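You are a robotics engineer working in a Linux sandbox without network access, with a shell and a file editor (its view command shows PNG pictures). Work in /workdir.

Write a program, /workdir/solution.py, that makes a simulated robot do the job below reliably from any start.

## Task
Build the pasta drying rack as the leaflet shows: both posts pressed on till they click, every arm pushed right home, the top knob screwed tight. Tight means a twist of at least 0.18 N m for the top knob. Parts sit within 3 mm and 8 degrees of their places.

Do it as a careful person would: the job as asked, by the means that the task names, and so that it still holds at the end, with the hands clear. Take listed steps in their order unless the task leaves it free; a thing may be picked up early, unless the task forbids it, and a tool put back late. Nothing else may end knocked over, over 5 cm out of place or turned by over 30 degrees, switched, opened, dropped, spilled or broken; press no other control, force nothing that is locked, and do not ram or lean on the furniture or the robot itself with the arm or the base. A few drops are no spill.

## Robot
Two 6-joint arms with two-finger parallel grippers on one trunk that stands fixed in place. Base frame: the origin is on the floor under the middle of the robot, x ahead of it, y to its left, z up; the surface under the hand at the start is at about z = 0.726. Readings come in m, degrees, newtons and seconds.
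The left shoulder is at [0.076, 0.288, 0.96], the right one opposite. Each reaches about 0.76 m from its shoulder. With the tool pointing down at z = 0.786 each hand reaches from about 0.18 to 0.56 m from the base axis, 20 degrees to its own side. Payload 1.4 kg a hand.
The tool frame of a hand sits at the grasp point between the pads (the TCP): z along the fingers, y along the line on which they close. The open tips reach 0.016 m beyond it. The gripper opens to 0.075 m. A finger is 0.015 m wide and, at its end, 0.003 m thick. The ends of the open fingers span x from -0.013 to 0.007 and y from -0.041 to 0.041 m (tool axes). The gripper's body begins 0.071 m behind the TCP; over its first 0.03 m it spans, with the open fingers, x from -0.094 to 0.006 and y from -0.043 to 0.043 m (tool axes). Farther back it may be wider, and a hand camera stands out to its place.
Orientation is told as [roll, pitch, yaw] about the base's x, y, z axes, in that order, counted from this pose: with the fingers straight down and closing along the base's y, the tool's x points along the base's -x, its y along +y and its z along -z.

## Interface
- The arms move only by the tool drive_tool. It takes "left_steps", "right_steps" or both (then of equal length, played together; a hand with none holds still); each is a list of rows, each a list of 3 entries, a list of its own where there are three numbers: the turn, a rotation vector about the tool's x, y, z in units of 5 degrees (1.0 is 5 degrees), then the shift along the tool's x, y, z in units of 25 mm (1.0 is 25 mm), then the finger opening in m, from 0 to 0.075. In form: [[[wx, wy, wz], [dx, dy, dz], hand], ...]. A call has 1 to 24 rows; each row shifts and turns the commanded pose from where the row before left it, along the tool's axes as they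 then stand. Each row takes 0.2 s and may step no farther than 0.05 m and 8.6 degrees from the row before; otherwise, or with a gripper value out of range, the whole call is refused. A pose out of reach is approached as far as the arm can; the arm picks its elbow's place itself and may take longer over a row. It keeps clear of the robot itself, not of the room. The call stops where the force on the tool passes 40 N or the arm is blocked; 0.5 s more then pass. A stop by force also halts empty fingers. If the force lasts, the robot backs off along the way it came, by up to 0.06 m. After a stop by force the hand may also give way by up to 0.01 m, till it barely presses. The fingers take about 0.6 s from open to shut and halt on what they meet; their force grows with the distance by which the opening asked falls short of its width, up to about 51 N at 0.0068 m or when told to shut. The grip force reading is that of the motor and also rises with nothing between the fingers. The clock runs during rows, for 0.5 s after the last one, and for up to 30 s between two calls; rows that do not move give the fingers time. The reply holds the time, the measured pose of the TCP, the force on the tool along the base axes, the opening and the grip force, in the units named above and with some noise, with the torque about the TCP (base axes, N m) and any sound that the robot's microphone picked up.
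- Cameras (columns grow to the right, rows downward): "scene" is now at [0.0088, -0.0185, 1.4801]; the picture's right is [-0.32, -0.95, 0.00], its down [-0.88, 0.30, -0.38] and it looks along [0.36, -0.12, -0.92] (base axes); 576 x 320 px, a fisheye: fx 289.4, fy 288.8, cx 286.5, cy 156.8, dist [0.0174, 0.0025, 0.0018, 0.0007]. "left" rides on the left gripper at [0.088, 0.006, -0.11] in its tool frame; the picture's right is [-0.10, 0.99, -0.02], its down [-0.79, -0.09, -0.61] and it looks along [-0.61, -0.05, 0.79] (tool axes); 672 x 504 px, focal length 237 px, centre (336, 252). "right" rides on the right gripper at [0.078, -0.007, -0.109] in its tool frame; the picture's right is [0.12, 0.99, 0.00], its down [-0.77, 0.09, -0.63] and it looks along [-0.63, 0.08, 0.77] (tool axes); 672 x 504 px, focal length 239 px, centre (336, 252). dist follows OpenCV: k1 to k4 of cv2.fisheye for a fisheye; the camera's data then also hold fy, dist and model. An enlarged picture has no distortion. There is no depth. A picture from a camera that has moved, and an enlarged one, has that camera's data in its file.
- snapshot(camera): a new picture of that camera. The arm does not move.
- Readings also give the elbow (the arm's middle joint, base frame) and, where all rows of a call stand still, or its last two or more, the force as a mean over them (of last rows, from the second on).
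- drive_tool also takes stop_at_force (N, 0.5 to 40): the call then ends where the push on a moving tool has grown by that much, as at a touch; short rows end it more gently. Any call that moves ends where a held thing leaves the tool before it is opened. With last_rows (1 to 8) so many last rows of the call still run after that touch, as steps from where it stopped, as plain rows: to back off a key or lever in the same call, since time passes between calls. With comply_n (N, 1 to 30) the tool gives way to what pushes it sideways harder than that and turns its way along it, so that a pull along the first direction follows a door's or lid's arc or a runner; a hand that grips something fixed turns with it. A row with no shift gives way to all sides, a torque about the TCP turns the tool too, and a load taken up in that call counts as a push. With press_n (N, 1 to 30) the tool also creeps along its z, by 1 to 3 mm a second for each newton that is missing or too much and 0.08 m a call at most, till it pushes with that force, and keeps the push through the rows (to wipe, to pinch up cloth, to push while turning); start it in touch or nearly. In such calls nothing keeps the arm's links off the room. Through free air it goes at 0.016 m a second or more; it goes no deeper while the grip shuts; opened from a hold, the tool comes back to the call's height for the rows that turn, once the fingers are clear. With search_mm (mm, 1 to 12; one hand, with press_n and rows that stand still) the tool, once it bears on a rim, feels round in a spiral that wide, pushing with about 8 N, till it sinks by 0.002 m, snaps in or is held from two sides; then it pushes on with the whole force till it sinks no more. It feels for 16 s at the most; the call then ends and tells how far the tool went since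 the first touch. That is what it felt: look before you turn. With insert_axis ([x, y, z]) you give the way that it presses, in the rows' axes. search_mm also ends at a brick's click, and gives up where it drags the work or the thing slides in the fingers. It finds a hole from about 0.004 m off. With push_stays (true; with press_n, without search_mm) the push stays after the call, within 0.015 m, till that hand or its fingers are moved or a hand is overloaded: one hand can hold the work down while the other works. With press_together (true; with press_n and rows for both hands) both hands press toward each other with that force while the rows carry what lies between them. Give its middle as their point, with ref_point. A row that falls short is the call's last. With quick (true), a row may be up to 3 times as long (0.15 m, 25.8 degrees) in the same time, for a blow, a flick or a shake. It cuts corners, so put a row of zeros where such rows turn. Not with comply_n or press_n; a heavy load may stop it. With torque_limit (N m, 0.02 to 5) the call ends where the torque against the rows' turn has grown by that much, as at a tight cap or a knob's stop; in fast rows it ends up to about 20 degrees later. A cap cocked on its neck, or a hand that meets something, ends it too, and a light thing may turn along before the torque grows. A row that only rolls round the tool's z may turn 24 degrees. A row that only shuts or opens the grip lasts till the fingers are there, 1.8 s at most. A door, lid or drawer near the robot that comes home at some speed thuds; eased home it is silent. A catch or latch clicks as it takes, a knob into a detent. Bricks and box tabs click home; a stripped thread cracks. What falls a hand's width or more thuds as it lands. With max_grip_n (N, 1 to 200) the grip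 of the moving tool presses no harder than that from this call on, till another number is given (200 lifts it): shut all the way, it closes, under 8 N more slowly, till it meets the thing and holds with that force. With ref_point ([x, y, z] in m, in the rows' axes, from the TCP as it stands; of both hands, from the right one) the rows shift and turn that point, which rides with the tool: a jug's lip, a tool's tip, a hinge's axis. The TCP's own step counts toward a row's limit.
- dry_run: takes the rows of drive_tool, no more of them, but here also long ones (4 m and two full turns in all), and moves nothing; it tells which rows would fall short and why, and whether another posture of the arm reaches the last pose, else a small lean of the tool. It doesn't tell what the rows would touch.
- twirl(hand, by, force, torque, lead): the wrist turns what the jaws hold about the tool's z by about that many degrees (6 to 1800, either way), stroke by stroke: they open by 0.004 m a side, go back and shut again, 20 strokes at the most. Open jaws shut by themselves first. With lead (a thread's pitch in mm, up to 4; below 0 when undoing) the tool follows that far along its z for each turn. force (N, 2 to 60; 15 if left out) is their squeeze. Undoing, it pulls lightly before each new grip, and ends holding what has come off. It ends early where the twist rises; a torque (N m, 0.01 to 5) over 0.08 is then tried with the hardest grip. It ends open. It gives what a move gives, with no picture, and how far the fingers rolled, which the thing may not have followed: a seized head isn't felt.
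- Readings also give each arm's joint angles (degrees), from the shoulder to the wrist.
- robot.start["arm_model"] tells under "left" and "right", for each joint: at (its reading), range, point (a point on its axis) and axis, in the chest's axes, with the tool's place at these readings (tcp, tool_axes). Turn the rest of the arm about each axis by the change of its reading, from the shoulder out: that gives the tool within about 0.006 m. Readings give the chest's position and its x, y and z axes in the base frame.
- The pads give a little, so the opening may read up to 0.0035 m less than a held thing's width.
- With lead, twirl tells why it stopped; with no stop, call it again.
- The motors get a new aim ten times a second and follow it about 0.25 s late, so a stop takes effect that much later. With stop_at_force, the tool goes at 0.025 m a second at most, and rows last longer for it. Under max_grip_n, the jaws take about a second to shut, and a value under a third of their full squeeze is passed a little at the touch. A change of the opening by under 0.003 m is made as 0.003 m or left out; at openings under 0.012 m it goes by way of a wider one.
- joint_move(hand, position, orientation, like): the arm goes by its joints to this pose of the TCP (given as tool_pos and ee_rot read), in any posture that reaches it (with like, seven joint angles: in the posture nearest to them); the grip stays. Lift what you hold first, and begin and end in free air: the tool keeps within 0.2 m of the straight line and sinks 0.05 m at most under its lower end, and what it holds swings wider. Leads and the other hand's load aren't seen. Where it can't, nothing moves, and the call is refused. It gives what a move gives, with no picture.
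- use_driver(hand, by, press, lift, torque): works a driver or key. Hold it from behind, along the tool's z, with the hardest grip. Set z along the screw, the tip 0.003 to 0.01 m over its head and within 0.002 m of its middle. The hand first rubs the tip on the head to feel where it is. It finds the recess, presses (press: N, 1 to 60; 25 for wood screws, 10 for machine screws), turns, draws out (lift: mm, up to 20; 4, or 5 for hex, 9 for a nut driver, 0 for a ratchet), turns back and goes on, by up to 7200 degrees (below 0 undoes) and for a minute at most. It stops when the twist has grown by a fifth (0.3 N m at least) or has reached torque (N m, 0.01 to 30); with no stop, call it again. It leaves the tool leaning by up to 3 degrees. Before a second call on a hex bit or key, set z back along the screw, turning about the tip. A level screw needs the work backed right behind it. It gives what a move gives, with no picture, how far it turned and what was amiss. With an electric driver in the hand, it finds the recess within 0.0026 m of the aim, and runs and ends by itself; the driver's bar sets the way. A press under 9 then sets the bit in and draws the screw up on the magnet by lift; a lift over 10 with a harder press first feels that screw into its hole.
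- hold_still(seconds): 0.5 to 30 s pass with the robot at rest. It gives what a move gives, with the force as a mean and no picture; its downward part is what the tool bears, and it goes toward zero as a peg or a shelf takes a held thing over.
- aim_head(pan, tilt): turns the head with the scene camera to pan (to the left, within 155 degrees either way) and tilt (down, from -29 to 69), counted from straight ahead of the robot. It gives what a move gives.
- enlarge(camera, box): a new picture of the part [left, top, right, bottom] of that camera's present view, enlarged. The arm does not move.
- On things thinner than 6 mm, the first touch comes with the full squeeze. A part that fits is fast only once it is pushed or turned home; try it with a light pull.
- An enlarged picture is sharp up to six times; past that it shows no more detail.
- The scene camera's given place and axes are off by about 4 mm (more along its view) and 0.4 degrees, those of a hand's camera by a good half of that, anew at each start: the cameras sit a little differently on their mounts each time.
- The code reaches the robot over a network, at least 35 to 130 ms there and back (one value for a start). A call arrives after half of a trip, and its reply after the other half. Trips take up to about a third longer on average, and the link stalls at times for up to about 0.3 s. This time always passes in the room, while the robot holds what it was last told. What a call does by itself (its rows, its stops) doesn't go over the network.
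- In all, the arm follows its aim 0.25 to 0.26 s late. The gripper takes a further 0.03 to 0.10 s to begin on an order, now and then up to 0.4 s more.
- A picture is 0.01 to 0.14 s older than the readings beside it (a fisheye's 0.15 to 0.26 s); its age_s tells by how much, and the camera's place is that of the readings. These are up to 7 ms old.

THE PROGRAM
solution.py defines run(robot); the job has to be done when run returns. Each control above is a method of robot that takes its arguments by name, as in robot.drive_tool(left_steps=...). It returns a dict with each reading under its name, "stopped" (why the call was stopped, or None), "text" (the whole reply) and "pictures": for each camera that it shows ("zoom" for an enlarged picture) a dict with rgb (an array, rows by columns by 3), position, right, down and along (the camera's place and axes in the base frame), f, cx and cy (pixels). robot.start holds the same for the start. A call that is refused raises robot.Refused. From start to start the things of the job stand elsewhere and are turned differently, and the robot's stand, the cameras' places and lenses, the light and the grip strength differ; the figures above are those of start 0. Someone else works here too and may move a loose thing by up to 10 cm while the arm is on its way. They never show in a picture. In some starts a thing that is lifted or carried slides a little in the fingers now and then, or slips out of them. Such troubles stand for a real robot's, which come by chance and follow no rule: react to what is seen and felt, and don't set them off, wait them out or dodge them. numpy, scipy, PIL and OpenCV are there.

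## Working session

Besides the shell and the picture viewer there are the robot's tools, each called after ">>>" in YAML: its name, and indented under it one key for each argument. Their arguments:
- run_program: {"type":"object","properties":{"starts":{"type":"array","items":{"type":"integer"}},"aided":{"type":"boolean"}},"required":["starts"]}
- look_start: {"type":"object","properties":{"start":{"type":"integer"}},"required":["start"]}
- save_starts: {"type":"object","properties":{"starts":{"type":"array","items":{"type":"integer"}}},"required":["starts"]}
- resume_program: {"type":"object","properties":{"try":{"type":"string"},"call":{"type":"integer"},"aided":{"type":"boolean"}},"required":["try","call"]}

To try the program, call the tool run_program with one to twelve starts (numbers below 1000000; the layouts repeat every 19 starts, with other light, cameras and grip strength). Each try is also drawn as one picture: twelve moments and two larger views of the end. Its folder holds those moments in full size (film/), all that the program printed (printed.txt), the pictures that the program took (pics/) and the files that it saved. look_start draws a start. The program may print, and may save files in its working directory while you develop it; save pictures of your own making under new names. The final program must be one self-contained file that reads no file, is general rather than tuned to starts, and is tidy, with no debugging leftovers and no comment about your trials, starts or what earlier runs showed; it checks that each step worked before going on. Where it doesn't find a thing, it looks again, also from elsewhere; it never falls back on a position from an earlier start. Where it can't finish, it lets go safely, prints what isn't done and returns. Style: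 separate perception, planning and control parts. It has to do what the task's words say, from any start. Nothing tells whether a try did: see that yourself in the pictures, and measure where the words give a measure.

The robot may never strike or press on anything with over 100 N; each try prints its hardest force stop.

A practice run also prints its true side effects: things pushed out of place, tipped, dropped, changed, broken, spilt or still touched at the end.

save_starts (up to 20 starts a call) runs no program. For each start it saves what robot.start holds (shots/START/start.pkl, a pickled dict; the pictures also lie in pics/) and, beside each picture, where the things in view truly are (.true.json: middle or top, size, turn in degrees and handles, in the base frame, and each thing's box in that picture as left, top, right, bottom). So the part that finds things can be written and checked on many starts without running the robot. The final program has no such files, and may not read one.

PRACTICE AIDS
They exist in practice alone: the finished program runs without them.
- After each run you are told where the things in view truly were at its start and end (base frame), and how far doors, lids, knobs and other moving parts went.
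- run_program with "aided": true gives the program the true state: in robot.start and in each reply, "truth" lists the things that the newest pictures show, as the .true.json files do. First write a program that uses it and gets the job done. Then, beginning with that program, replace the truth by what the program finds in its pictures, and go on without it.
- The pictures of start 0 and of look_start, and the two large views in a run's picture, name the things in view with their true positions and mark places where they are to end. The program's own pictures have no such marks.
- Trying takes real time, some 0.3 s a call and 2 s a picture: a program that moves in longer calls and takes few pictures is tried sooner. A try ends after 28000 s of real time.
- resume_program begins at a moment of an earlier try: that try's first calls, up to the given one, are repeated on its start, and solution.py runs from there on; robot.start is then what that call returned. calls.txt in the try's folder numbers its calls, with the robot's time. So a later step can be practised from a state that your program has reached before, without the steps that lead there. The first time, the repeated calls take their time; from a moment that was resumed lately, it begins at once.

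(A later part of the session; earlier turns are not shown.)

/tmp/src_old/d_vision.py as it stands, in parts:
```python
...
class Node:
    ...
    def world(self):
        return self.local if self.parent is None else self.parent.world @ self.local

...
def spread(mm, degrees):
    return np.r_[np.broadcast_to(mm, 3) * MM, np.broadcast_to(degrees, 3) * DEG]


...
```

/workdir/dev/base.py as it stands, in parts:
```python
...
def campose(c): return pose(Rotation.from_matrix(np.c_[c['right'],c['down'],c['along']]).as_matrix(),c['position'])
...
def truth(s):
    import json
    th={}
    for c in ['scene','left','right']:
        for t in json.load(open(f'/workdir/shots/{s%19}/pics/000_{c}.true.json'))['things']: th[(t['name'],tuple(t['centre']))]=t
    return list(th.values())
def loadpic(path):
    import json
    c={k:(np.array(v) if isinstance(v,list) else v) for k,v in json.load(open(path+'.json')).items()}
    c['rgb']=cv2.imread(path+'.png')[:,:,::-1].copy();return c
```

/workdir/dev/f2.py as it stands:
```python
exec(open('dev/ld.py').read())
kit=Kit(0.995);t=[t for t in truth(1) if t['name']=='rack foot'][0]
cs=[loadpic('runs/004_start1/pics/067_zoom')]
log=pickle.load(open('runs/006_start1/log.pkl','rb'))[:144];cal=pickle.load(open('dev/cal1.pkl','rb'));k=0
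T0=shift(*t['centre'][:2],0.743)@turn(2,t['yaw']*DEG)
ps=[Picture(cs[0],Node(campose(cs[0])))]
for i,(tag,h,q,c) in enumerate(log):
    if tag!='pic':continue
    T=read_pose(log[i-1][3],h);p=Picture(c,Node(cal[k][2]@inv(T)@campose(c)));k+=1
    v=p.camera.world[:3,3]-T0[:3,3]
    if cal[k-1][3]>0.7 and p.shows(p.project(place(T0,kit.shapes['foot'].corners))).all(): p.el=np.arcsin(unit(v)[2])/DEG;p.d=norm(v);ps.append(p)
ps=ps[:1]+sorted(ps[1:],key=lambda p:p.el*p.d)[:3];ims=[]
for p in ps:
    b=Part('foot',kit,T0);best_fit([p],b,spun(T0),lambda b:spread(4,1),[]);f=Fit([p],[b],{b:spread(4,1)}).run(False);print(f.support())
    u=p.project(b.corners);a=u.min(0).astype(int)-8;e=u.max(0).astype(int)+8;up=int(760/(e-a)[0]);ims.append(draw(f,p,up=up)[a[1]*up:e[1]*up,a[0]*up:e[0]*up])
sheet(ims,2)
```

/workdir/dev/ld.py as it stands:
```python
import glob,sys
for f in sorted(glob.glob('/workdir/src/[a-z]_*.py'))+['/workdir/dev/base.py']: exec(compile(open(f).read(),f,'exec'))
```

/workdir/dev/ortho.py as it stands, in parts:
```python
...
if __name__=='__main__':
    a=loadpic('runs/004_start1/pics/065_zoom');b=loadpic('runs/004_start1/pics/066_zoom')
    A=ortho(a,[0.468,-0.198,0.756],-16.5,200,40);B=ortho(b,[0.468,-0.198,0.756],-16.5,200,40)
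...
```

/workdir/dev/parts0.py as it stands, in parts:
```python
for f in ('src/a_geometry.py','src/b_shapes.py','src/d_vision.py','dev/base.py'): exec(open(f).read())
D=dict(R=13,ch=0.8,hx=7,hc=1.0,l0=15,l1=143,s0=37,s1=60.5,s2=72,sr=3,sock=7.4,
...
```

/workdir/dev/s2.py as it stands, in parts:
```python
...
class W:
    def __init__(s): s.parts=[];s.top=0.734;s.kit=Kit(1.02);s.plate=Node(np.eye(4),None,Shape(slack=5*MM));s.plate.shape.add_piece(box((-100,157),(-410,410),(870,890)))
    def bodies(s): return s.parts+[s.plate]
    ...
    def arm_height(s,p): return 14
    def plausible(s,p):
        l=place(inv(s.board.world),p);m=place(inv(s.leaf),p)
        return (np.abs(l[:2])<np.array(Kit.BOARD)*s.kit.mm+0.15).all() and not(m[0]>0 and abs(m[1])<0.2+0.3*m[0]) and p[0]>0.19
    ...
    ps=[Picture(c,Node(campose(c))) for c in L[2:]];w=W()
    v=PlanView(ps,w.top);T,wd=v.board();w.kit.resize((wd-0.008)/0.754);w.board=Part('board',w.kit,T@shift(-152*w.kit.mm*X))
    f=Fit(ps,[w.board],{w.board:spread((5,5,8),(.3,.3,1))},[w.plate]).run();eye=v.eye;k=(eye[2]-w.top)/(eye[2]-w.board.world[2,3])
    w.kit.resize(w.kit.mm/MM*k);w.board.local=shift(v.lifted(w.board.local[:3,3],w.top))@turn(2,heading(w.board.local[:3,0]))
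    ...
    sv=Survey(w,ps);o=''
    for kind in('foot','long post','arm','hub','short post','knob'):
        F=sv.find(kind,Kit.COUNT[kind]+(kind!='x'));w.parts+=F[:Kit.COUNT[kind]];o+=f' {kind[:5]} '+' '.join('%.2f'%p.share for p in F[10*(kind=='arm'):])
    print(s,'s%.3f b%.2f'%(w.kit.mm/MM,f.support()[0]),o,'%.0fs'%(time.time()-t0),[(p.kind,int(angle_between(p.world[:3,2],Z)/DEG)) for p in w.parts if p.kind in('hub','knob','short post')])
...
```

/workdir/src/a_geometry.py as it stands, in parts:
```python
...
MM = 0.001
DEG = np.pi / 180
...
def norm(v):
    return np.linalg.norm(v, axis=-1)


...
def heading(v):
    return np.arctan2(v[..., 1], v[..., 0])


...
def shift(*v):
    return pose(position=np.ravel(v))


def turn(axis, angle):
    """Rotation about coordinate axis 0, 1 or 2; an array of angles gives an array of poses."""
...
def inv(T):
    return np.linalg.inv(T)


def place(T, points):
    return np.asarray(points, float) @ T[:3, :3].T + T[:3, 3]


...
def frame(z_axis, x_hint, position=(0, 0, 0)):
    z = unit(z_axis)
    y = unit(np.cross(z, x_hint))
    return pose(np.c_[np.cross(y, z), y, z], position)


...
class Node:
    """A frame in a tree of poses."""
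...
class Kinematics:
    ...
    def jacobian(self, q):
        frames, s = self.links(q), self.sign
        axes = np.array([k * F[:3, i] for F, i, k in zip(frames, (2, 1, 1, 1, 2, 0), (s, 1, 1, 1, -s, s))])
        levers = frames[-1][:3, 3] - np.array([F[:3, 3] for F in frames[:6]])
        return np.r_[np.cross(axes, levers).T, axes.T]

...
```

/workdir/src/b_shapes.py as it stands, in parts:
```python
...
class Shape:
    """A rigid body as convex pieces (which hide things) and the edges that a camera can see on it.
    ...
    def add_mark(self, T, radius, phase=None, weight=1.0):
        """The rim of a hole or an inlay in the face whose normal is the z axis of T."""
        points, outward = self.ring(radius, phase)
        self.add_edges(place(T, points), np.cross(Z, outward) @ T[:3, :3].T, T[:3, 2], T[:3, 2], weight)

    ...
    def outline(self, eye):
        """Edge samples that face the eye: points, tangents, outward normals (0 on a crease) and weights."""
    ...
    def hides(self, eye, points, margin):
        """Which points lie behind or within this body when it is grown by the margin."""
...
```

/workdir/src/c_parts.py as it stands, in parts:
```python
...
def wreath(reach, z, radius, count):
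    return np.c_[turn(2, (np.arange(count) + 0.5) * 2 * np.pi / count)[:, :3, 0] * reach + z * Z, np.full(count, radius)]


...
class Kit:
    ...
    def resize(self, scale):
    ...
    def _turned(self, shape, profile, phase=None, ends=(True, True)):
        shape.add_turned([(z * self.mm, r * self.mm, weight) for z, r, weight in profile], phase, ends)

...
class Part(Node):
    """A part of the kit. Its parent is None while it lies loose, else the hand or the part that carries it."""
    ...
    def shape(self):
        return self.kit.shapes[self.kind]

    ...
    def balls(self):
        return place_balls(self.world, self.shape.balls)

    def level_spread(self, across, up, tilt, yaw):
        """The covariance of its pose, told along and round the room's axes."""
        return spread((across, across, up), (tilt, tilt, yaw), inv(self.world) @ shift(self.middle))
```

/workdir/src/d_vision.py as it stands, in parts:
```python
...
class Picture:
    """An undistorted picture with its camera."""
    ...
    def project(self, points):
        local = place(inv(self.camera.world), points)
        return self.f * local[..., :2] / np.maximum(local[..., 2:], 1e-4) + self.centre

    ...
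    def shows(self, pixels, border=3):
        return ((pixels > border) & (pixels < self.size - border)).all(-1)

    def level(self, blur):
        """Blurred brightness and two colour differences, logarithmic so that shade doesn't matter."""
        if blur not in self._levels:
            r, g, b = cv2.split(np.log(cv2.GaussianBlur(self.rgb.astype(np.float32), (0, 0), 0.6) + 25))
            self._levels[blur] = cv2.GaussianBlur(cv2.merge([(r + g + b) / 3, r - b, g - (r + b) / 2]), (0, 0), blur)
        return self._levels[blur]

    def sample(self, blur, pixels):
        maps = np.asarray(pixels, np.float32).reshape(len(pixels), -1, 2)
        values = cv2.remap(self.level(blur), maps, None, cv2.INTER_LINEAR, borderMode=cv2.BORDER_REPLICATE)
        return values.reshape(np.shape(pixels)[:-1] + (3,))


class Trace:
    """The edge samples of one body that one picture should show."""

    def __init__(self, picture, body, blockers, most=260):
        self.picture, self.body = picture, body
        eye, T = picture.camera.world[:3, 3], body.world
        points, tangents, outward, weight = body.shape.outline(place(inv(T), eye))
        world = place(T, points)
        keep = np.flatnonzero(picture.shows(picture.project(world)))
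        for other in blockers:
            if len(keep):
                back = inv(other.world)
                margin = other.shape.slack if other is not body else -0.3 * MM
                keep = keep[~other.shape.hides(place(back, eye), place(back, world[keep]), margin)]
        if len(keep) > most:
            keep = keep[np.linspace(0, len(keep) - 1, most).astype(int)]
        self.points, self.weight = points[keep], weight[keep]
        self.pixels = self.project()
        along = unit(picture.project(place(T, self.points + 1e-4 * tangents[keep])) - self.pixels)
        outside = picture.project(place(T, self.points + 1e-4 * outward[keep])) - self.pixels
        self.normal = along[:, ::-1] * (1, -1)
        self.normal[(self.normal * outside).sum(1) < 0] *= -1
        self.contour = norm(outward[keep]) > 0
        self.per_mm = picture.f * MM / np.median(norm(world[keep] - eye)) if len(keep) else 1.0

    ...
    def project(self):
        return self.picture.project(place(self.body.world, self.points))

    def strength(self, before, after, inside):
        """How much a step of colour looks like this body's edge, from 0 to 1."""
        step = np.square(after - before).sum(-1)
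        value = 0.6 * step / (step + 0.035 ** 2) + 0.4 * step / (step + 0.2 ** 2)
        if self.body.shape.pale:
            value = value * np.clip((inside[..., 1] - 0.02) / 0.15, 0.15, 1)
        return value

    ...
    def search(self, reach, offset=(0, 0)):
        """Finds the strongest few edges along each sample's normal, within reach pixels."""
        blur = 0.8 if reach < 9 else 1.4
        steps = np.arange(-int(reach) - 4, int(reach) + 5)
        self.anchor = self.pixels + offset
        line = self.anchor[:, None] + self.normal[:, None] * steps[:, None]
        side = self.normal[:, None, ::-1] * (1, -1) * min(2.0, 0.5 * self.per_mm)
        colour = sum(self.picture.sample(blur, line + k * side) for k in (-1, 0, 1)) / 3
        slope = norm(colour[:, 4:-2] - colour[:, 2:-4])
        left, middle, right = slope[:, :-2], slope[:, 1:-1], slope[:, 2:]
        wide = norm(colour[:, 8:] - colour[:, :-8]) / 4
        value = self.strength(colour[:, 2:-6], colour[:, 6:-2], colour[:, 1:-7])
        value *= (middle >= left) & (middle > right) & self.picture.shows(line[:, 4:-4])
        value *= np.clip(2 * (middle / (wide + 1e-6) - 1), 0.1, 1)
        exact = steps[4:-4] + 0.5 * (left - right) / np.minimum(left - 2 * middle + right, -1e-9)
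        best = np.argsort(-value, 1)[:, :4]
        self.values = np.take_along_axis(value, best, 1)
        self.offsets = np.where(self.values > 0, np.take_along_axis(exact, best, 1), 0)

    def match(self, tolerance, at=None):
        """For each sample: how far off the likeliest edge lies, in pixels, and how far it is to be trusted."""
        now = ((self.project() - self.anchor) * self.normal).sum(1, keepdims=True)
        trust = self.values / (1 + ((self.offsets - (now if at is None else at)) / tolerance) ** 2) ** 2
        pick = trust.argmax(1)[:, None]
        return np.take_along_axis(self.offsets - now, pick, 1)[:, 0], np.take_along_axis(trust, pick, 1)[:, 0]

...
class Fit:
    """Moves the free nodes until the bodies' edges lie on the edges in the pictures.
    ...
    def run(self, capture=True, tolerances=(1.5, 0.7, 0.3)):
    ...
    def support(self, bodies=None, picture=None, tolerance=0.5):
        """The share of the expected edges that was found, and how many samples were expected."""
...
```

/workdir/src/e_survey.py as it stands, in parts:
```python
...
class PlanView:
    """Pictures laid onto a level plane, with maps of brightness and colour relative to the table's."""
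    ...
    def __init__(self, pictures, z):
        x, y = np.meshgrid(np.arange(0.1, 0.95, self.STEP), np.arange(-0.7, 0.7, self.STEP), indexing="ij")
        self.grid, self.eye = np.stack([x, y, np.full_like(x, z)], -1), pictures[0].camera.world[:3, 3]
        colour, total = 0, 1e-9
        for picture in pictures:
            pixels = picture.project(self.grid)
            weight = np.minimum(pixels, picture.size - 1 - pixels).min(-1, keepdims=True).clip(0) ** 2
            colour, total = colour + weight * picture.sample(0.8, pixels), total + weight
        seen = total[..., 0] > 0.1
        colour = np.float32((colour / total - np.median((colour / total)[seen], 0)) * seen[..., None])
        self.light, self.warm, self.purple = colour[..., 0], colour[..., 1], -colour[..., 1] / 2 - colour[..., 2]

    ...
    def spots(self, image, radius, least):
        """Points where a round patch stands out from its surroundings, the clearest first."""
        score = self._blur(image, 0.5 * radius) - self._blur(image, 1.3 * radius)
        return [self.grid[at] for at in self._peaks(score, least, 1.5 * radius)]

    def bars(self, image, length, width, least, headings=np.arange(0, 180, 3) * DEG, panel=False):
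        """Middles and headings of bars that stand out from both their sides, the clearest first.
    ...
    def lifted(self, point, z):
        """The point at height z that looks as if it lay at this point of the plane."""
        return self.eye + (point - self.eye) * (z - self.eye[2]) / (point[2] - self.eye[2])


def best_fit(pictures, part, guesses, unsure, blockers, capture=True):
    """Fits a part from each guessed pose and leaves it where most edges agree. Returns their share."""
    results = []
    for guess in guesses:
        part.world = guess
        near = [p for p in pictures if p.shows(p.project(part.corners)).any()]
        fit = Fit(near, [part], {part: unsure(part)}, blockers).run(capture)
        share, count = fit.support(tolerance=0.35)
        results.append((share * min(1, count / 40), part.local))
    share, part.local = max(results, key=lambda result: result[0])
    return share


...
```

View /workdir/view/a.png

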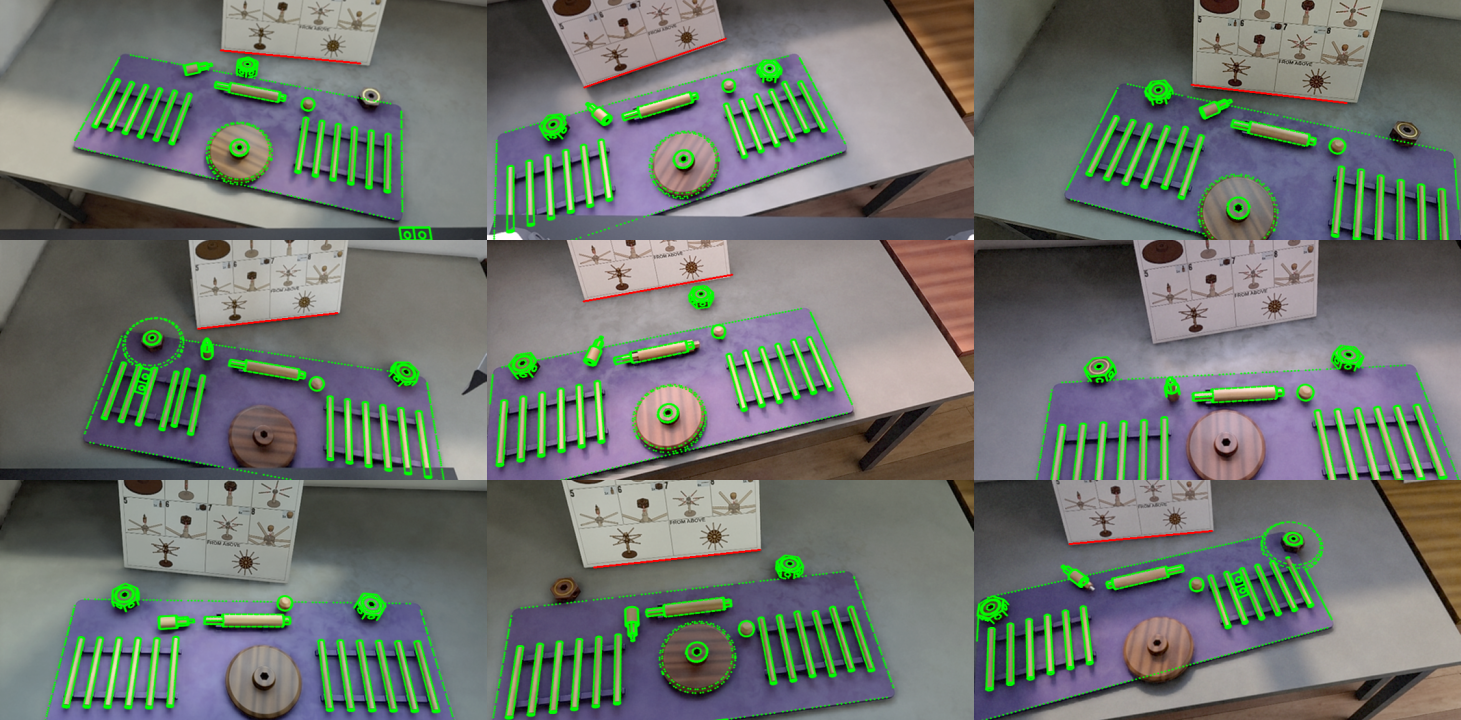

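```bash
cd /workdir && python - <<'EOF'
s=open('src/e_survey.py').read()
i=s.index('def best_fit')
s=s[:i].rstrip()+'''

    def at(self, image, points):
        """The values of a map where these points appear."""
        flat = self.eye + (points - self.eye) * (self.grid[0, 0, 2] - self.eye[2]) / (points - self.eye)[:, 2:]
        cells = np.clip(np.round((flat - self.grid[0, 0])[:, :2] / self.STEP), 0, np.array(image.shape) - 1)
        return image[tuple(cells.astype(int).T)]


def best_fit(pictures, part, guesses, unsure, blockers, capture=True):
    """Fits a part from each guessed pose and leaves it where most edges agree. Returns their share."""
    results = []
    for guess in guesses:
        part.world = guess
        near = [p for p in pictures if p.shows(p.project(part.corners)).any()]
        fit = Fit(near, [part], {part: unsure(part)}, blockers).run(capture)
        bare = sum(Trace(p, part, [part]).seen for p in near)
        results.append((fit.support(tolerance=0.35)[0] * min(1, 2 * sum(t.seen for t in fit.traces) / (bare + 1)), part.local))
    share, part.local = max(results, key=lambda result: result[0])
    return share


def spun(T, count=4):
    """A six-sided part's pose turned about its own axis to all that look different."""
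    return [T @ turn(2, k * np.pi / 3 / count) for k in range(count)]


def loose_spread(part):
    """How far a loose part may lie from a first guess: it may rest on the board's edge or on a rail."""
    tilt = {"foot": 0.3, "arm": 0.5, "long post": 1.0}.get(part.kind, 5.0)
    along = (0, 0, 8 * (part.kind in ("arm", "long post")))
    return part.level_spread(3, 0.25 * tilt, tilt, 8) + spread(along, (0, 0, 10))


class Survey:
    """Finds loose things in pictures: colour suggests places, and a part's edges have to confirm them."""

    ENOUGH, SURE = 0.6, 0.76

    def __init__(self, world, pictures):
        self.world, self.pictures, self.kit = world, pictures, world.kit
        self.view = PlanView(pictures, world.top + 12 * MM)
        self.pale = np.clip(self.view.warm / 0.3, 0, 1)

    def _standing(self, seed, height, yaws, flipped=None):
        """Poses of an upright part that shows the seed at this height of its own."""
        ground = self.world.ground(self.view.lifted(seed, self.world.top + height * MM))
        at = self.view.lifted(seed, ground + height * self.kit.mm)
        over = np.eye(4) if flipped is None else shift(flipped * self.kit.mm * Z) @ turn(0, np.pi)
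        return [shift(at[0], at[1], ground) @ turn(2, yaw * DEG) @ over for yaw in yaws]

    def _lying(self, seed, height, middle, headings):
        at = self.view.lifted(seed, self.world.ground(seed) + height * self.kit.mm)
        return [shift(at) @ turn(2, way) @ turn(1, np.pi / 2) @ shift(-middle * self.kit.mm * Z) for way in headings]

    def _seeds(self, kind):
        """Places that look like this kind of part, each with poses to try there; usual poses come first."""
        view, mm, all_round = self.view, self.kit.mm, np.arange(0, 360, 24) * DEG
        if kind == "arm":
            return [(at, self._lying(at, self.world.arm_height(at), 70.3, [way]))
                    for at, way in view.bars(self.pale, 140 * mm, 10 * mm, 0.3)]
        if kind == "long post":
            return [(at, self._lying(at, 13, 78.5, [way, way + np.pi]))
                    for at, way in view.bars(self.pale, 128 * mm, 26 * mm, 0.4, np.arange(0, 180, 6) * DEG)]
        if kind in ("foot", "hub"):
            around = wreath((55 if kind == "foot" else 15) * mm, 0, 0, 12)[:, :3]
            holes = [at for at in view.spots(-view.light, 8 * mm, 0.15) if np.mean(view.at(view.purple, at + around) < 0.1) > 0.8]
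            usual = [(at, self._standing(at, Kit.HEIGHT[kind], (0, 20, 40))) for at in holes]
            rare = [(at, self._standing(at, 24.3, (0, 20, 40), 24.3)
                     + self._lying(view.lifted(at, at[2] + 26 * mm), 26.25, 14, all_round)) for at in holes]
            return usual + rare * (kind == "hub")
        blobs = view.spots(self.pale, 15 * mm, 0.2)
        if kind == "short post":
            return [(at, self._standing(at, 22, (0, 30)) + self._lying(at, 13, 20, all_round)) for at in blobs]
        return ([(at, self._standing(at, 15, [0])) for at in blobs]
                + [(at, self._standing(at, 15, [0], 29) + self._lying(at, 15, 15, all_round[::2])) for at in blobs])

    def _taken(self, points, others):
        """The share of these points at which a known part accounts for what is seen."""
        far = np.array([self.view.lifted(point, self.world.top - 20 * MM) for point in points])
        covers = [p.shape.hides(place(inv(p.world), self.view.eye), place(inv(p.world), far), 2 * MM) for p in others]
        return np.mean(np.any(covers, 0))

    def _filled(self, part):
        """How well the inside of a part's outline has the colour of its wood."""
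        inside = np.r_[part.balls[:, :3], (0.3 * part.middle + 0.7 * part.corners)[::4]]
        wood = self.view.at(self.pale, inside) > 0.3 if part.shape.pale else self.view.at(self.view.purple, inside) < 0.1
        return min(1.0, wood.mean() / (0.5 if part.kind == "arm" else 0.7 if part.shape.pale else 0.92))

    def find(self, kind, count, unsure=loose_spread):
        """Up to so many parts of a kind that the world doesn't know of yet, the surest first."""
        found, blockers = {}, self.world.bodies()
        for at, guesses in self._seeds(kind):
            sure = [part for part in found if found[part] > self.SURE]
            if len(sure) >= count:
                break
            part = Part(kind, self.kit, guesses[0])
            claim = part.balls[::4, :3] if kind == "arm" else [at]
            if not self.world.plausible(at) or self._taken(claim, self.world.parts + sure) > 0.4:
                continue
            share = best_fit(self.pictures, part, guesses, unsure, blockers)
            if share > 0.7 * self.ENOUGH and kind not in ("arm", "knob"):
                share = best_fit(self.pictures, part, spun(part.world), unsure, blockers)
            share *= self._filled(part)
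            rivals = [other for other in found if self._taken(claim, [other]) > 0.4]
            if share > max([self.ENOUGH] + [found[other] for other in rivals]):
                found = {**{other: found[other] for other in found if other not in rivals}, part: share}
                part.share = share
        return sorted(found, key=found.get, reverse=True)[:count]

    def gauge(self):
        """The kit's scale at which the foot stands on the board, or None if the foot isn't seen."""
        eye = self.view.eye
        sight = lambda part: spread((0, 0, 25), 0, inv(part.world) @ frame(eye - part.middle, X, part.middle))
        for foot in self.find("foot", 1, lambda part: loose_spread(part) + sight(part)):
            return self.kit.mm / MM * (eye[2] - self.world.top) / (eye[2] - foot.world[2, 3])

    def leaflet(self):
        """The pose of the middle of the leaflet's lower edge, or None."""
        view, board = self.view, self.world.board.world
        light = cv2.morphologyEx(np.where(view.purple > 0.1, 0, view.light), cv2.MORPH_CLOSE, np.ones((3, 3)))
        for at, way in view.bars(light, 0.37, 0.02, 0.1, heading(board[:3, 1]) + np.arange(-36, 37, 3) * DEG, True):
            behind, aside = place(inv(board), at)[:2] - (Kit.BOARD[0] * self.kit.mm, 0)
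            if 0.02 < behind < 0.3 and abs(aside) < 0.4:
                return shift(view.lifted(at, self.world.table)) @ turn(2, way - np.pi / 2) @ shift(-0.013 * X)


'''
open('src/e_survey.py','w').write(s)
s=open('src/d_vision.py').read()
s=s.replace("        if len(keep) > most:\n","        self.seen = len(keep)\n        if len(keep) > most:\n")
open('src/d_vision.py','w').write(s)
s=open('dev/s2.py').read()
i=s.index("    f=Fit(ps,[w.board]");j=s.index("    for kind in")
s=s[:i]+'''    sv=Survey(w,ps);w.leaf=sv.leaflet();w.kit.resize(sv.gauge());o=''
    f=Fit(ps,[w.board],{w.board:spread((5,5,8),(.3,.3,1))},[w.plate]).run();o+='%.1f'%((w.board.world[2,3]-w.top)/MM)
'''+s[j:]
s=s.replace("s.top=0.734;","s.top=0.734;s.table=0.725;").replace("(wd-0.008)/0.754","wd/0.766").replace("'hub','short post','knob'):","'hub','knob','short post'):").replace("+(kind!='x')","+EXTRA").replace("ims=[]","ims=[];EXTRA=int(os.environ.get('X',0))")
open('dev/s2.py','w').write(s)
EOF
export OMP_NUM_THREADS=1 OPENBLAS_NUM_THREADS=1; python dev/s2.py 0 2 3 4 5 6 7 8 9 10 11 12 13 14 15 16 17 18 19 20 21
```

```text
0 s0.980 b0.97 24.9 foot 0.87 long  0.82 arm 0.95 0.90 hub 0.80 0.78 knob 0.82 short 0.77 3s [('hub', 8), ('hub', 4), ('knob', 3), ('short post', 93)]
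2 s0.983 b0.97 21.8 foot 0.88 long  0.86 arm 0.96 0.90 hub 0.89 0.88 knob 0.89 short 0.87 4s [('hub', 1), ('hub', 1), ('knob', 2), ('short post', 87)]
3 s1.038 b0.95 27.3 foot 0.82 long  0.80 arm 0.93 0.92 hub 0.89 0.75 knob 0.83 short 0.77 20s [('hub', 12), ('hub', 80), ('knob', 2), ('short post', 82)]
4 s0.998 b0.95 23.5 foot 0.86 long  0.84 arm 0.95 0.95 hub 0.89 0.87 knob 0.80 short 0.76 4s [('hub', 1), ('hub', 0), ('knob', 4), ('short post', 1)]
5 s0.969 b0.96 26.9 foot 0.86 long  0.83 arm 0.96 0.95 hub 0.85 0.67 knob 0.91 short 0.77 15s [('hub', 2), ('hub', 88), ('knob', 1), ('short post', 87)]
6 s1.034 b0.98 21.2 foot 0.76 long  0.88 arm 0.97 0.95 hub 0.91 0.88 knob 0.92 short 0.76 5s [('hub', 11), ('hub', 10), ('knob', 3), ('short post', 1)]
7 s1.027 b0.94 23.1 foot 0.80 long  0.82 arm 0.95 0.95 hub 0.86 knob 0.77 short 0.76 16s [('hub', 2), ('knob', 0), ('short post', 88)]
8 s0.971 b0.99 25.9 foot 0.85 long  0.84 arm 0.92 0.92 hub 0.89 knob 0.94 short 0.76 12s [('hub', 1), ('knob', 3), ('short post', 95)]
9 s1.037 b0.93 23.0 foot 0.83 long  0.84 arm 0.98 0.97 hub 0.89 0.87 knob 0.93 short  8s [('hub', 1), ('hub', 0), ('knob', 2)]
10 s1.003 b0.97 18.7 foot 0.81 long  0.92 arm 0.99 0.97 hub 0.85 0.82 knob 0.88 short 0.74 4s [('hub', 0), ('hub', 0), ('knob', 3), ('short post', 88)]
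11 s1.030 b0.97 24.0 foot 0.85 long  0.82 arm 0.94 0.93 hub 0.90 0.86 knob 0.82 short 0.78 4s [('hub', 11), ('hub', 1), ('knob', 2), ('short post', 88)]
12 s1.041 b0.96 24.5 foot 0.86 long  0.86 arm 0.96 0.77 hub 0.91 0.87 knob 0.84 short 0.76 4s [('hub', 1), ('hub', 10), ('knob', 2), ('short post', 88)]
13 s1.000 b0.98 23.9 foot 0.84 long   arm 0.94 0.69 hub 0.87 0.82 knob 0.81 short 0.70 10s [('hub', 10), ('hub', 11), ('knob', 1), ('short post', 1)]
14 s1.020 b0.97 20.0 foot 0.80 long  0.88 arm 0.89 0.88 hub 0.94 0.90 knob 0.88 short 0.78 4s [('hub', 0), ('hub', 1), ('knob', 2), ('short post', 83)]
15 s1.027 b0.87 24.9 foot 0.86 long  0.96 arm 0.96 0.95 hub 0.95 0.83 knob 0.85 short 0.79 5s [('hub', 0), ('hub', 2), ('knob', 0), ('short post', 92)]
16 s1.041 b0.97 18.7 foot 0.82 long  0.88 arm 0.95 0.95 hub 0.93 0.87 knob 0.90 short 0.77 4s [('hub', 0), ('hub', 10), ('knob', 4), ('short post', 88)]
17 s0.992 b0.97 20.5 foot 0.85 long  0.89 arm 0.97 0.96 hub 0.85 0.82 knob 0.89 short 0.74 6s [('hub', 0), ('hub', 0), ('knob', 0), ('short post', 2)]
18 s1.027 b0.95 26.5 foot 0.85 long  0.86 arm 0.96 0.96 hub 0.87 0.81 knob 0.85 short 0.74 7s [('hub', 2), ('hub', 1), ('knob', 2), ('short post', 87)]
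19 s0.969 b0.95 24.1 foot 0.87 long  0.82 arm 0.97 0.96 hub 0.90 0.89 knob 0.87 short 0.80 4s [('hub', 9), ('hub', 2), ('knob', 2), ('short post', 92)]
20 s0.999 b0.97 25.0 foot 0.84 long  0.86 arm 0.96 0.94 hub 0.90 0.89 knob 0.86 short 0.84 4s [('hub', 1), ('hub', 9), ('knob', 5), ('short post', 87)]
21 s0.992 b0.97 25.0 foot 0.85 long  0.85 arm 0.97 0.95 hub 0.92 0.92 knob 0.79 short 0.88 5s [('hub', 1), ('hub', 0), ('knob', 1), ('short post', 87)]
```

```bash
cd /workdir && python - <<'EOF'
exec(open('dev/ld.py').read())
R=[]
for s in range(19):
    T=truth(s);g=lambda n:[t for t in T if t['name']==n]
    f=g('rack foot')[0];a=g('drying arm');p=g('long post')[0];h=g('six-sided hub')
    R.append([f['size'][0],f['size'][2],max(a[0]['size']),min(a[0]['size']),max(p['size']),min(p['size']),*sorted(h[0]['size'])]);print(s,R[-1],f['foot_top_z'],np.median([x['centre'][2] for x in a]))
R=np.array(R);print((R/R[:,:1]*150).mean(0),(R/R[:,:1]*150).std(0))
EOF
```

```text
0 [0.148, 0.031, 0.139, 0.011, 0.177, 0.026, 0.024, 0.052, 0.06] [0.735, 0.766] 0.749
1 [0.149, 0.032, 0.14, 0.011, 0.179, 0.026, 0.024, 0.052, 0.06] [0.743, 0.775] 0.757
2 [0.15, 0.032, 0.14, 0.011, 0.179, 0.026, 0.024, 0.052, 0.06] [0.736, 0.768] 0.75
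3 [0.158, 0.034, 0.148, 0.012, 0.189, 0.027, 0.026, 0.055, 0.064] [0.739, 0.772] 0.754
4 [0.151, 0.032, 0.141, 0.011, 0.181, 0.026, 0.024, 0.053, 0.061] [0.74, 0.772] 0.754
5 [0.15, 0.032, 0.141, 0.011, 0.18, 0.026, 0.024, 0.053, 0.061] [0.725, 0.757] 0.739
6 [0.159, 0.034, 0.149, 0.012, 0.191, 0.027, 0.026, 0.056, 0.064] [0.727, 0.76] 0.741
7 [0.158, 0.034, 0.148, 0.012, 0.189, 0.027, 0.026, 0.055, 0.064] [0.731, 0.764] 0.745
8 [0.149, 0.032, 0.14, 0.011, 0.179, 0.026, 0.024, 0.052, 0.06] [0.727, 0.758] 0.741
9 [0.156, 0.033, 0.147, 0.011, 0.188, 0.027, 0.025, 0.055, 0.063] [0.736, 0.769] 0.75
10 [0.152, 0.032, 0.142, 0.011, 0.182, 0.026, 0.025, 0.053, 0.061] [0.735, 0.767] 0.749
11 [0.155, 0.033, 0.145, 0.011, 0.186, 0.027, 0.025, 0.054, 0.063] [0.741, 0.774] 0.755
12 [0.159, 0.034, 0.149, 0.012, 0.191, 0.027, 0.026, 0.056, 0.064] [0.74, 0.774] 0.755
13 [0.153, 0.033, 0.144, 0.011, 0.184, 0.026, 0.025, 0.054, 0.062] [0.727, 0.76] 0.742
14 [0.154, 0.033, 0.145, 0.011, 0.185, 0.027, 0.025, 0.054, 0.062] [0.725, 0.758] 0.739
15 [0.158, 0.034, 0.148, 0.012, 0.189, 0.027, 0.026, 0.055, 0.064] [0.731, 0.764] 0.745
16 [0.157, 0.033, 0.147, 0.012, 0.189, 0.027, 0.026, 0.055, 0.064] [0.736, 0.769] 0.75
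17 [0.149, 0.032, 0.14, 0.011, 0.179, 0.026, 0.024, 0.052, 0.06] [0.74, 0.772] 0.754
18 [0.157, 0.033, 0.147, 0.012, 0.188, 0.027, 0.025, 0.055, 0.063] [0.737, 0.771] 0.752
[150.     31.981 140.659  11.085 179.927  25.878  24.329  52.515  60.574] [0.    0.29  0.386 0.277 0.452 0.28  0.3   0.285 0.298]
```

```bash
cd /workdir && sed -i 's/a=u.min(0).astype(int)-8;/a=(u.min(0).astype(int)-8).clip(0);/; s/print(f.support())/print(f.support(),b.world[:3,3]-T0[:3,3],b.world[:3,2])/; s/spread(4,1)/spread(10,0.5)/g' dev/f2.py && python dev/f2.py
```

```text
(np.float64(0.8119769041149139), np.float64(223.1)) [ 0.002  0.003 -0.007] [ 0.024 -0.006  1.   ]
(np.float64(0.8787687080898074), np.float64(232.8)) [ 0.001 -0.002 -0.002] [-0.001 -0.012  1.   ]
(np.float64(0.8684122292274103), np.float64(231.3)) [ 0.    -0.002 -0.002] [ 0.008 -0.014  1.   ]
(np.float64(0.9713055053848177), np.float64(233.5)) [ 0.004 -0.001 -0.003] [0.004 0.002 1.   ]
```

View /workdir/view/a.png

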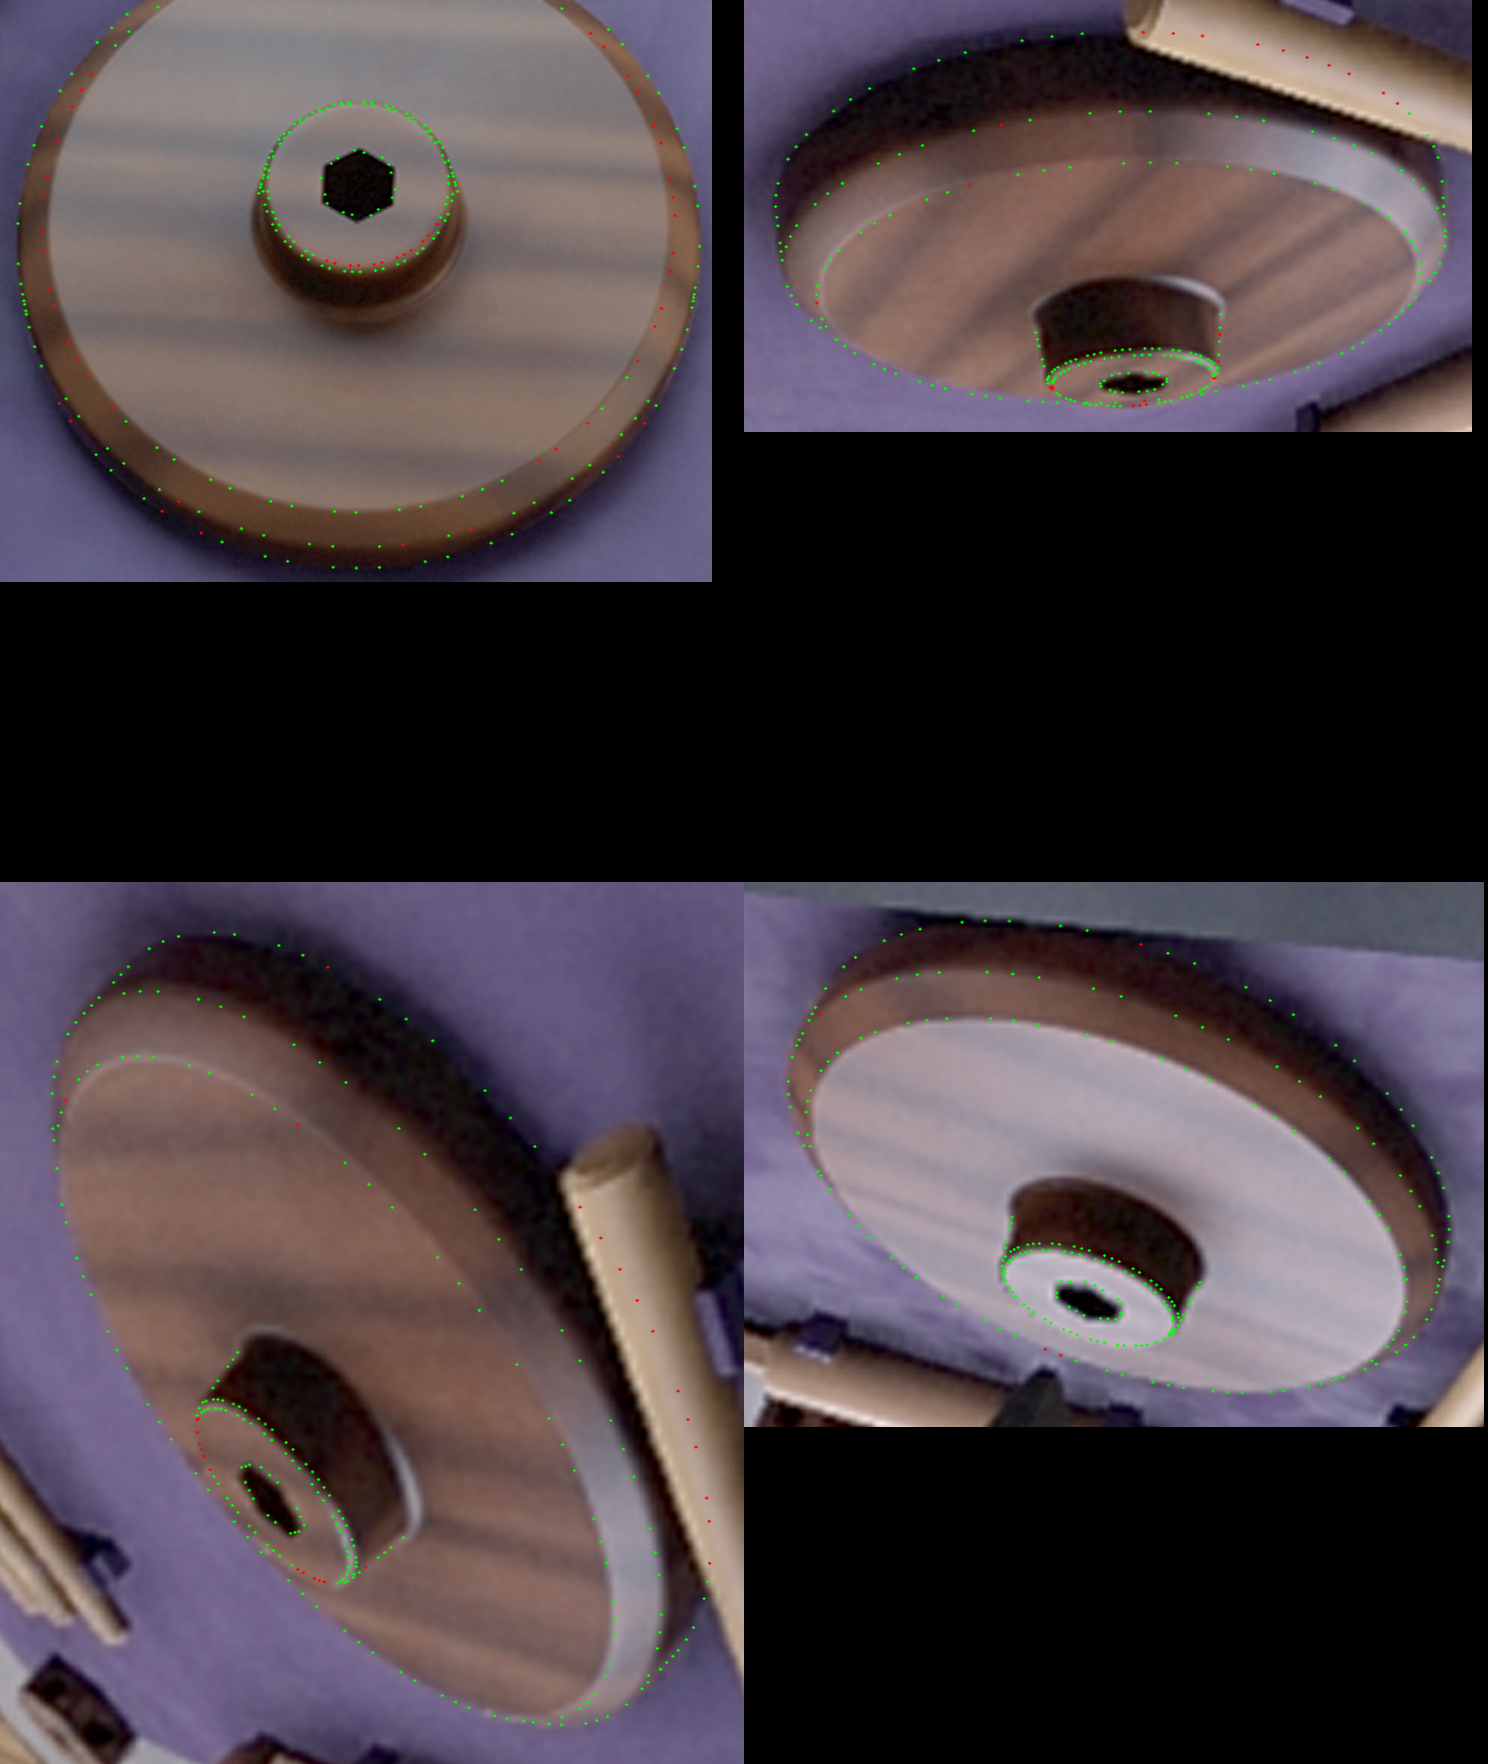

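```bash
cd /workdir && cat > dev/refine.py <<'EOF'
def refine(build,D,cases,keys,rounds=6,sig=spread(10,3),tol=0.3):
    """Gauss-Newton on shape parameters; cases = [(pictures, node, blockers, extra free)]"""
    for it in range(rounds):
        H=np.eye(len(keys))/1.0**2;g=np.zeros(len(keys));S=[];sh=build(D);alt=[build({**D,k:D[k]+0.02}) for k in keys];t=tol*(3 if it<2 else 1)
        for ps,b,bl,ex in cases:
            b.shape=sh;f=Fit(ps,[b],{b:sig,**ex},bl).run(False,(1.0,t));S.append(f.support(tolerance=0.2)[0])
            A=[];r=[];w=[]
            for tr in f.traces:
                tl=np.hypot(t*tr.per_mm,1.0);miss,trust=tr.match(tl);eye=place(inv(b.world),tr.picture.camera.world[:3,3]);cols=[]
                for a in alt:
                    P,Tn=a.outline(eye)[:2];k=norm(tr.points[:,None]-P).argmin(1);d=P[k]-tr.points;d-=Tn[k]*(d*Tn[k]).sum(1,keepdims=True);d[norm(d)>0.06*MM]=0
                    cols.append(((tr.picture.project(place(b.world,tr.points+d))-tr.project())*tr.normal).sum(1)/0.02)
                A.append(np.c_[np.array(cols).T,tr.jacobian(f.free)]);r.append(miss);w.append(trust*tr.weight/tl**2)
            A=np.vstack(A);r=np.concatenate(r);w=np.concatenate(w);N=A.T*w@A;v=A.T*w@r;n=len(keys);C=inv(N[n:,n:]+f.stiffness)
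            H+=N[:n,:n]-N[:n,n:]@C@N[n:,:n];g+=v[:n]-N[:n,n:]@C@v[n:]
        d=np.linalg.solve(H,g)
        for k,x in zip(keys,d):D[k]+=x
    print('support',np.round(S,2));print({k:'%.2f+-%.2f'%(D[k],e) for k,e in zip(keys,np.sqrt(np.diag(inv(H))))})
EOF
cat > dev/f3.py <<'EOF'
s=open('dev/f2.py').read();exec(s[:s.index('ps=ps[:1]')]);exec(open('dev/refine.py').read())
ps=ps[:1]+sorted(ps[1:],key=lambda p:p.d)[:12]+[Picture(c,Node(campose(c))) for c in [loadpic('runs/004_start1/pics/065_zoom')]]
def build(D):
    g=type('o',(),D);a=Shape();k=kit
    k._turned(a,[(g.z0,75,0),(g.z1,75,.3),(g.z2,g.r2,1)]);k._turned(a,[(19,g.b0,0),(g.z3,g.b1,.5),(31.9,g.b2,.5)],None,(False,True));a.add_mark(shift(31.9*k.mm*Z),g.six*k.mm,0,2);return a
D=dict(z0=0.3,z1=11.5,z2=16.9,r2=67.6,b0=22.3,b1=20.6,b2=19.6,z3=31,six=7.6);cases=[]
for p in ps:
    b=Node(T0,None,build(D));Fit([p],[b],{b:spread(5,1)}).run();cases.append(([p],b,[],{}))
refine(build,D,cases,list(D),8)
EOF
python dev/f3.py
```

```text
support [0.71 0.78 0.74 0.78 0.82 0.79 0.83 0.78 0.75 0.81 0.85 0.72 0.81 0.77]
{'z0': '0.76+-0.16', 'z1': '10.88+-0.13', 'z2': '15.90+-0.10', 'r2': '68.01+-0.06', 'b0': '21.23+-0.20', 'b1': '20.68+-0.06', 'b2': '20.56+-0.08', 'z3': '31.70+-0.13', 'six': '7.14+-0.06'}
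```

```bash
cd /workdir && cat > dev/ed.py <<'EOF'
def edit(path,*pairs):
    s=open(path).read()
    for a,b in zip(pairs[::2],pairs[1::2]):
        assert s.count(a)>=1,('missing',a)
        s=s.replace(a,b)
    open(path,'w').write(s)
def cut(path,a,b,new):
    s=open(path).read();i=s.index(a);j=s.index(b,i+1) if b else len(s)
    open(path,'w').write(s[:i]+new+s[j:])
EOF
python - <<'EOF'
exec(open('dev/ed.py').read())
cut('src/d_vision.py','    def level(','class Trace','''    def sample(self, blur, pixels):
        if blur not in self._levels:
            self._levels[blur] = cv2.GaussianBlur(self.rgb.astype(np.float32), (0, 0), blur)
        maps = np.asarray(pixels, np.float32).reshape(len(pixels), -1, 2)
        values = cv2.remap(self._levels[blur], maps, None, cv2.INTER_LINEAR, borderMode=cv2.BORDER_REPLICATE)
        return values.reshape(np.shape(pixels)[:-1] + (3,))


def tone(rgb):
    """Brightness and two colour differences, logarithmic so that shade doesn't matter."""
    return np.log(rgb + 25) @ np.float32([[1 / 3, 1, -0.5], [1 / 3, 0, 1], [1 / 3, -1, -0.5]])


''')
edit('src/d_vision.py','step = np.square(after - before).sum(-1)','step = np.square(tone(after) - tone(before)).sum(-1)','(inside[..., 1] - 0.02)','(tone(inside)[..., 1] - 0.02)',
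'blur = 0.8 if reach < 9 else 1.4','blur = 1.0 if reach < 9 else 1.5',
'slope = norm(colour[:, 4:-2] - colour[:, 2:-4])','light = colour ** GAM\n        slope = norm(light[:, 4:-2] - light[:, 2:-4])','wide = norm(colour[:, 8:] - colour[:, :-8]) / 4','wide = norm(light[:, 8:] - light[:, :-8]) / 4')
edit('src/e_survey.py','picture.sample(0.8, pixels)','tone(picture.sample(1.0, pixels))')
edit('dev/ld.py','import glob,sys','import glob,sys,os\nGAM=float(os.environ.get("GAM",1))')
EOF
cat >> dev/f3.py <<'EOF'
def build(D):
    g=type('o',(),D);a=Shape(True);kit._turned(a,[(0,g.r-.8,.3),(.8,g.r,.3),(139.8,g.r,.3),(140.6,g.r-.8,.3)]);return a
D=dict(r=5.5);cases=[]
for t in truth(1):
  if t['name']=='drying arm':
    for p in ps[1:8]:
        b=Node(shift(t['centre'])@turn(2,t['yaw']*DEG)@turn(1,np.pi/2)@shift(0,0,-.07),None,build(D))
        if p.shows(p.project(place(b.world,b.shape.corners))).all() and Fit([p],[b],{b:spread(2,1)}).run().support()[0]>.9: cases.append(([p],b,[],{}))
refine(build,D,cases,list(D),4,spread(2,.5))
EOF
for g in 1 1.5 2.2; do GAM=$g python dev/f3.py; done
```

```text
support [0.71 0.75 0.69 0.72 0.74 0.71 0.79 0.67 0.73 0.73 0.77 0.63 0.76 0.81]
{'z0': '0.52+-0.21', 'z1': '10.96+-0.16', 'z2': '15.98+-0.10', 'r2': '67.84+-0.06', 'b0': '21.66+-0.22', 'b1': '20.57+-0.07', 'b2': '19.75+-0.08', 'z3': '32.03+-0.12', 'six': '7.51+-0.05'}
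support [0.86 0.75 0.82 0.86 0.85 0.91 0.71 0.9  0.98 0.87 0.62 0.84 0.83 0.9  0.82 0.65 0.92 0.79]
{'r': '5.40+-0.04'}
support [0.77 0.74 0.68 0.73 0.74 0.7  0.78 0.69 0.75 0.72 0.76 0.65 0.73 0.85]
{'z0': '0.78+-0.24', 'z1': '10.39+-0.18', 'z2': '15.94+-0.09', 'r2': '67.53+-0.07', 'b0': '21.82+-0.22', 'b1': '20.33+-0.07', 'b2': '19.48+-0.07', 'z3': '32.21+-0.12', 'six': '7.75+-0.04'}
support [0.79 0.71 0.86 0.9  0.67 0.68 0.92 0.69 0.97 0.85 0.85 0.78 0.91 0.75 0.87 0.93]
{'r': '5.28+-0.06'}
support [0.71 0.67 0.65 0.7  0.69 0.66 0.71 0.6  0.69 0.65 0.7  0.61 0.64 0.88]
{'z0': '0.64+-0.31', 'z1': '9.91+-0.25', 'z2': '15.68+-0.22', 'r2': '67.26+-0.06', 'b0': '22.26+-0.17', 'b1': '20.00+-0.06', 'b2': '19.24+-1.00', 'z3': '32.02+-0.23', 'six': '7.93+-1.00'}
support [0.83 0.87 0.64 0.7  0.92 0.67 0.97 0.84 0.8  0.79 0.92 0.85 0.85 0.94]
{'r': '5.35+-0.06'}
```

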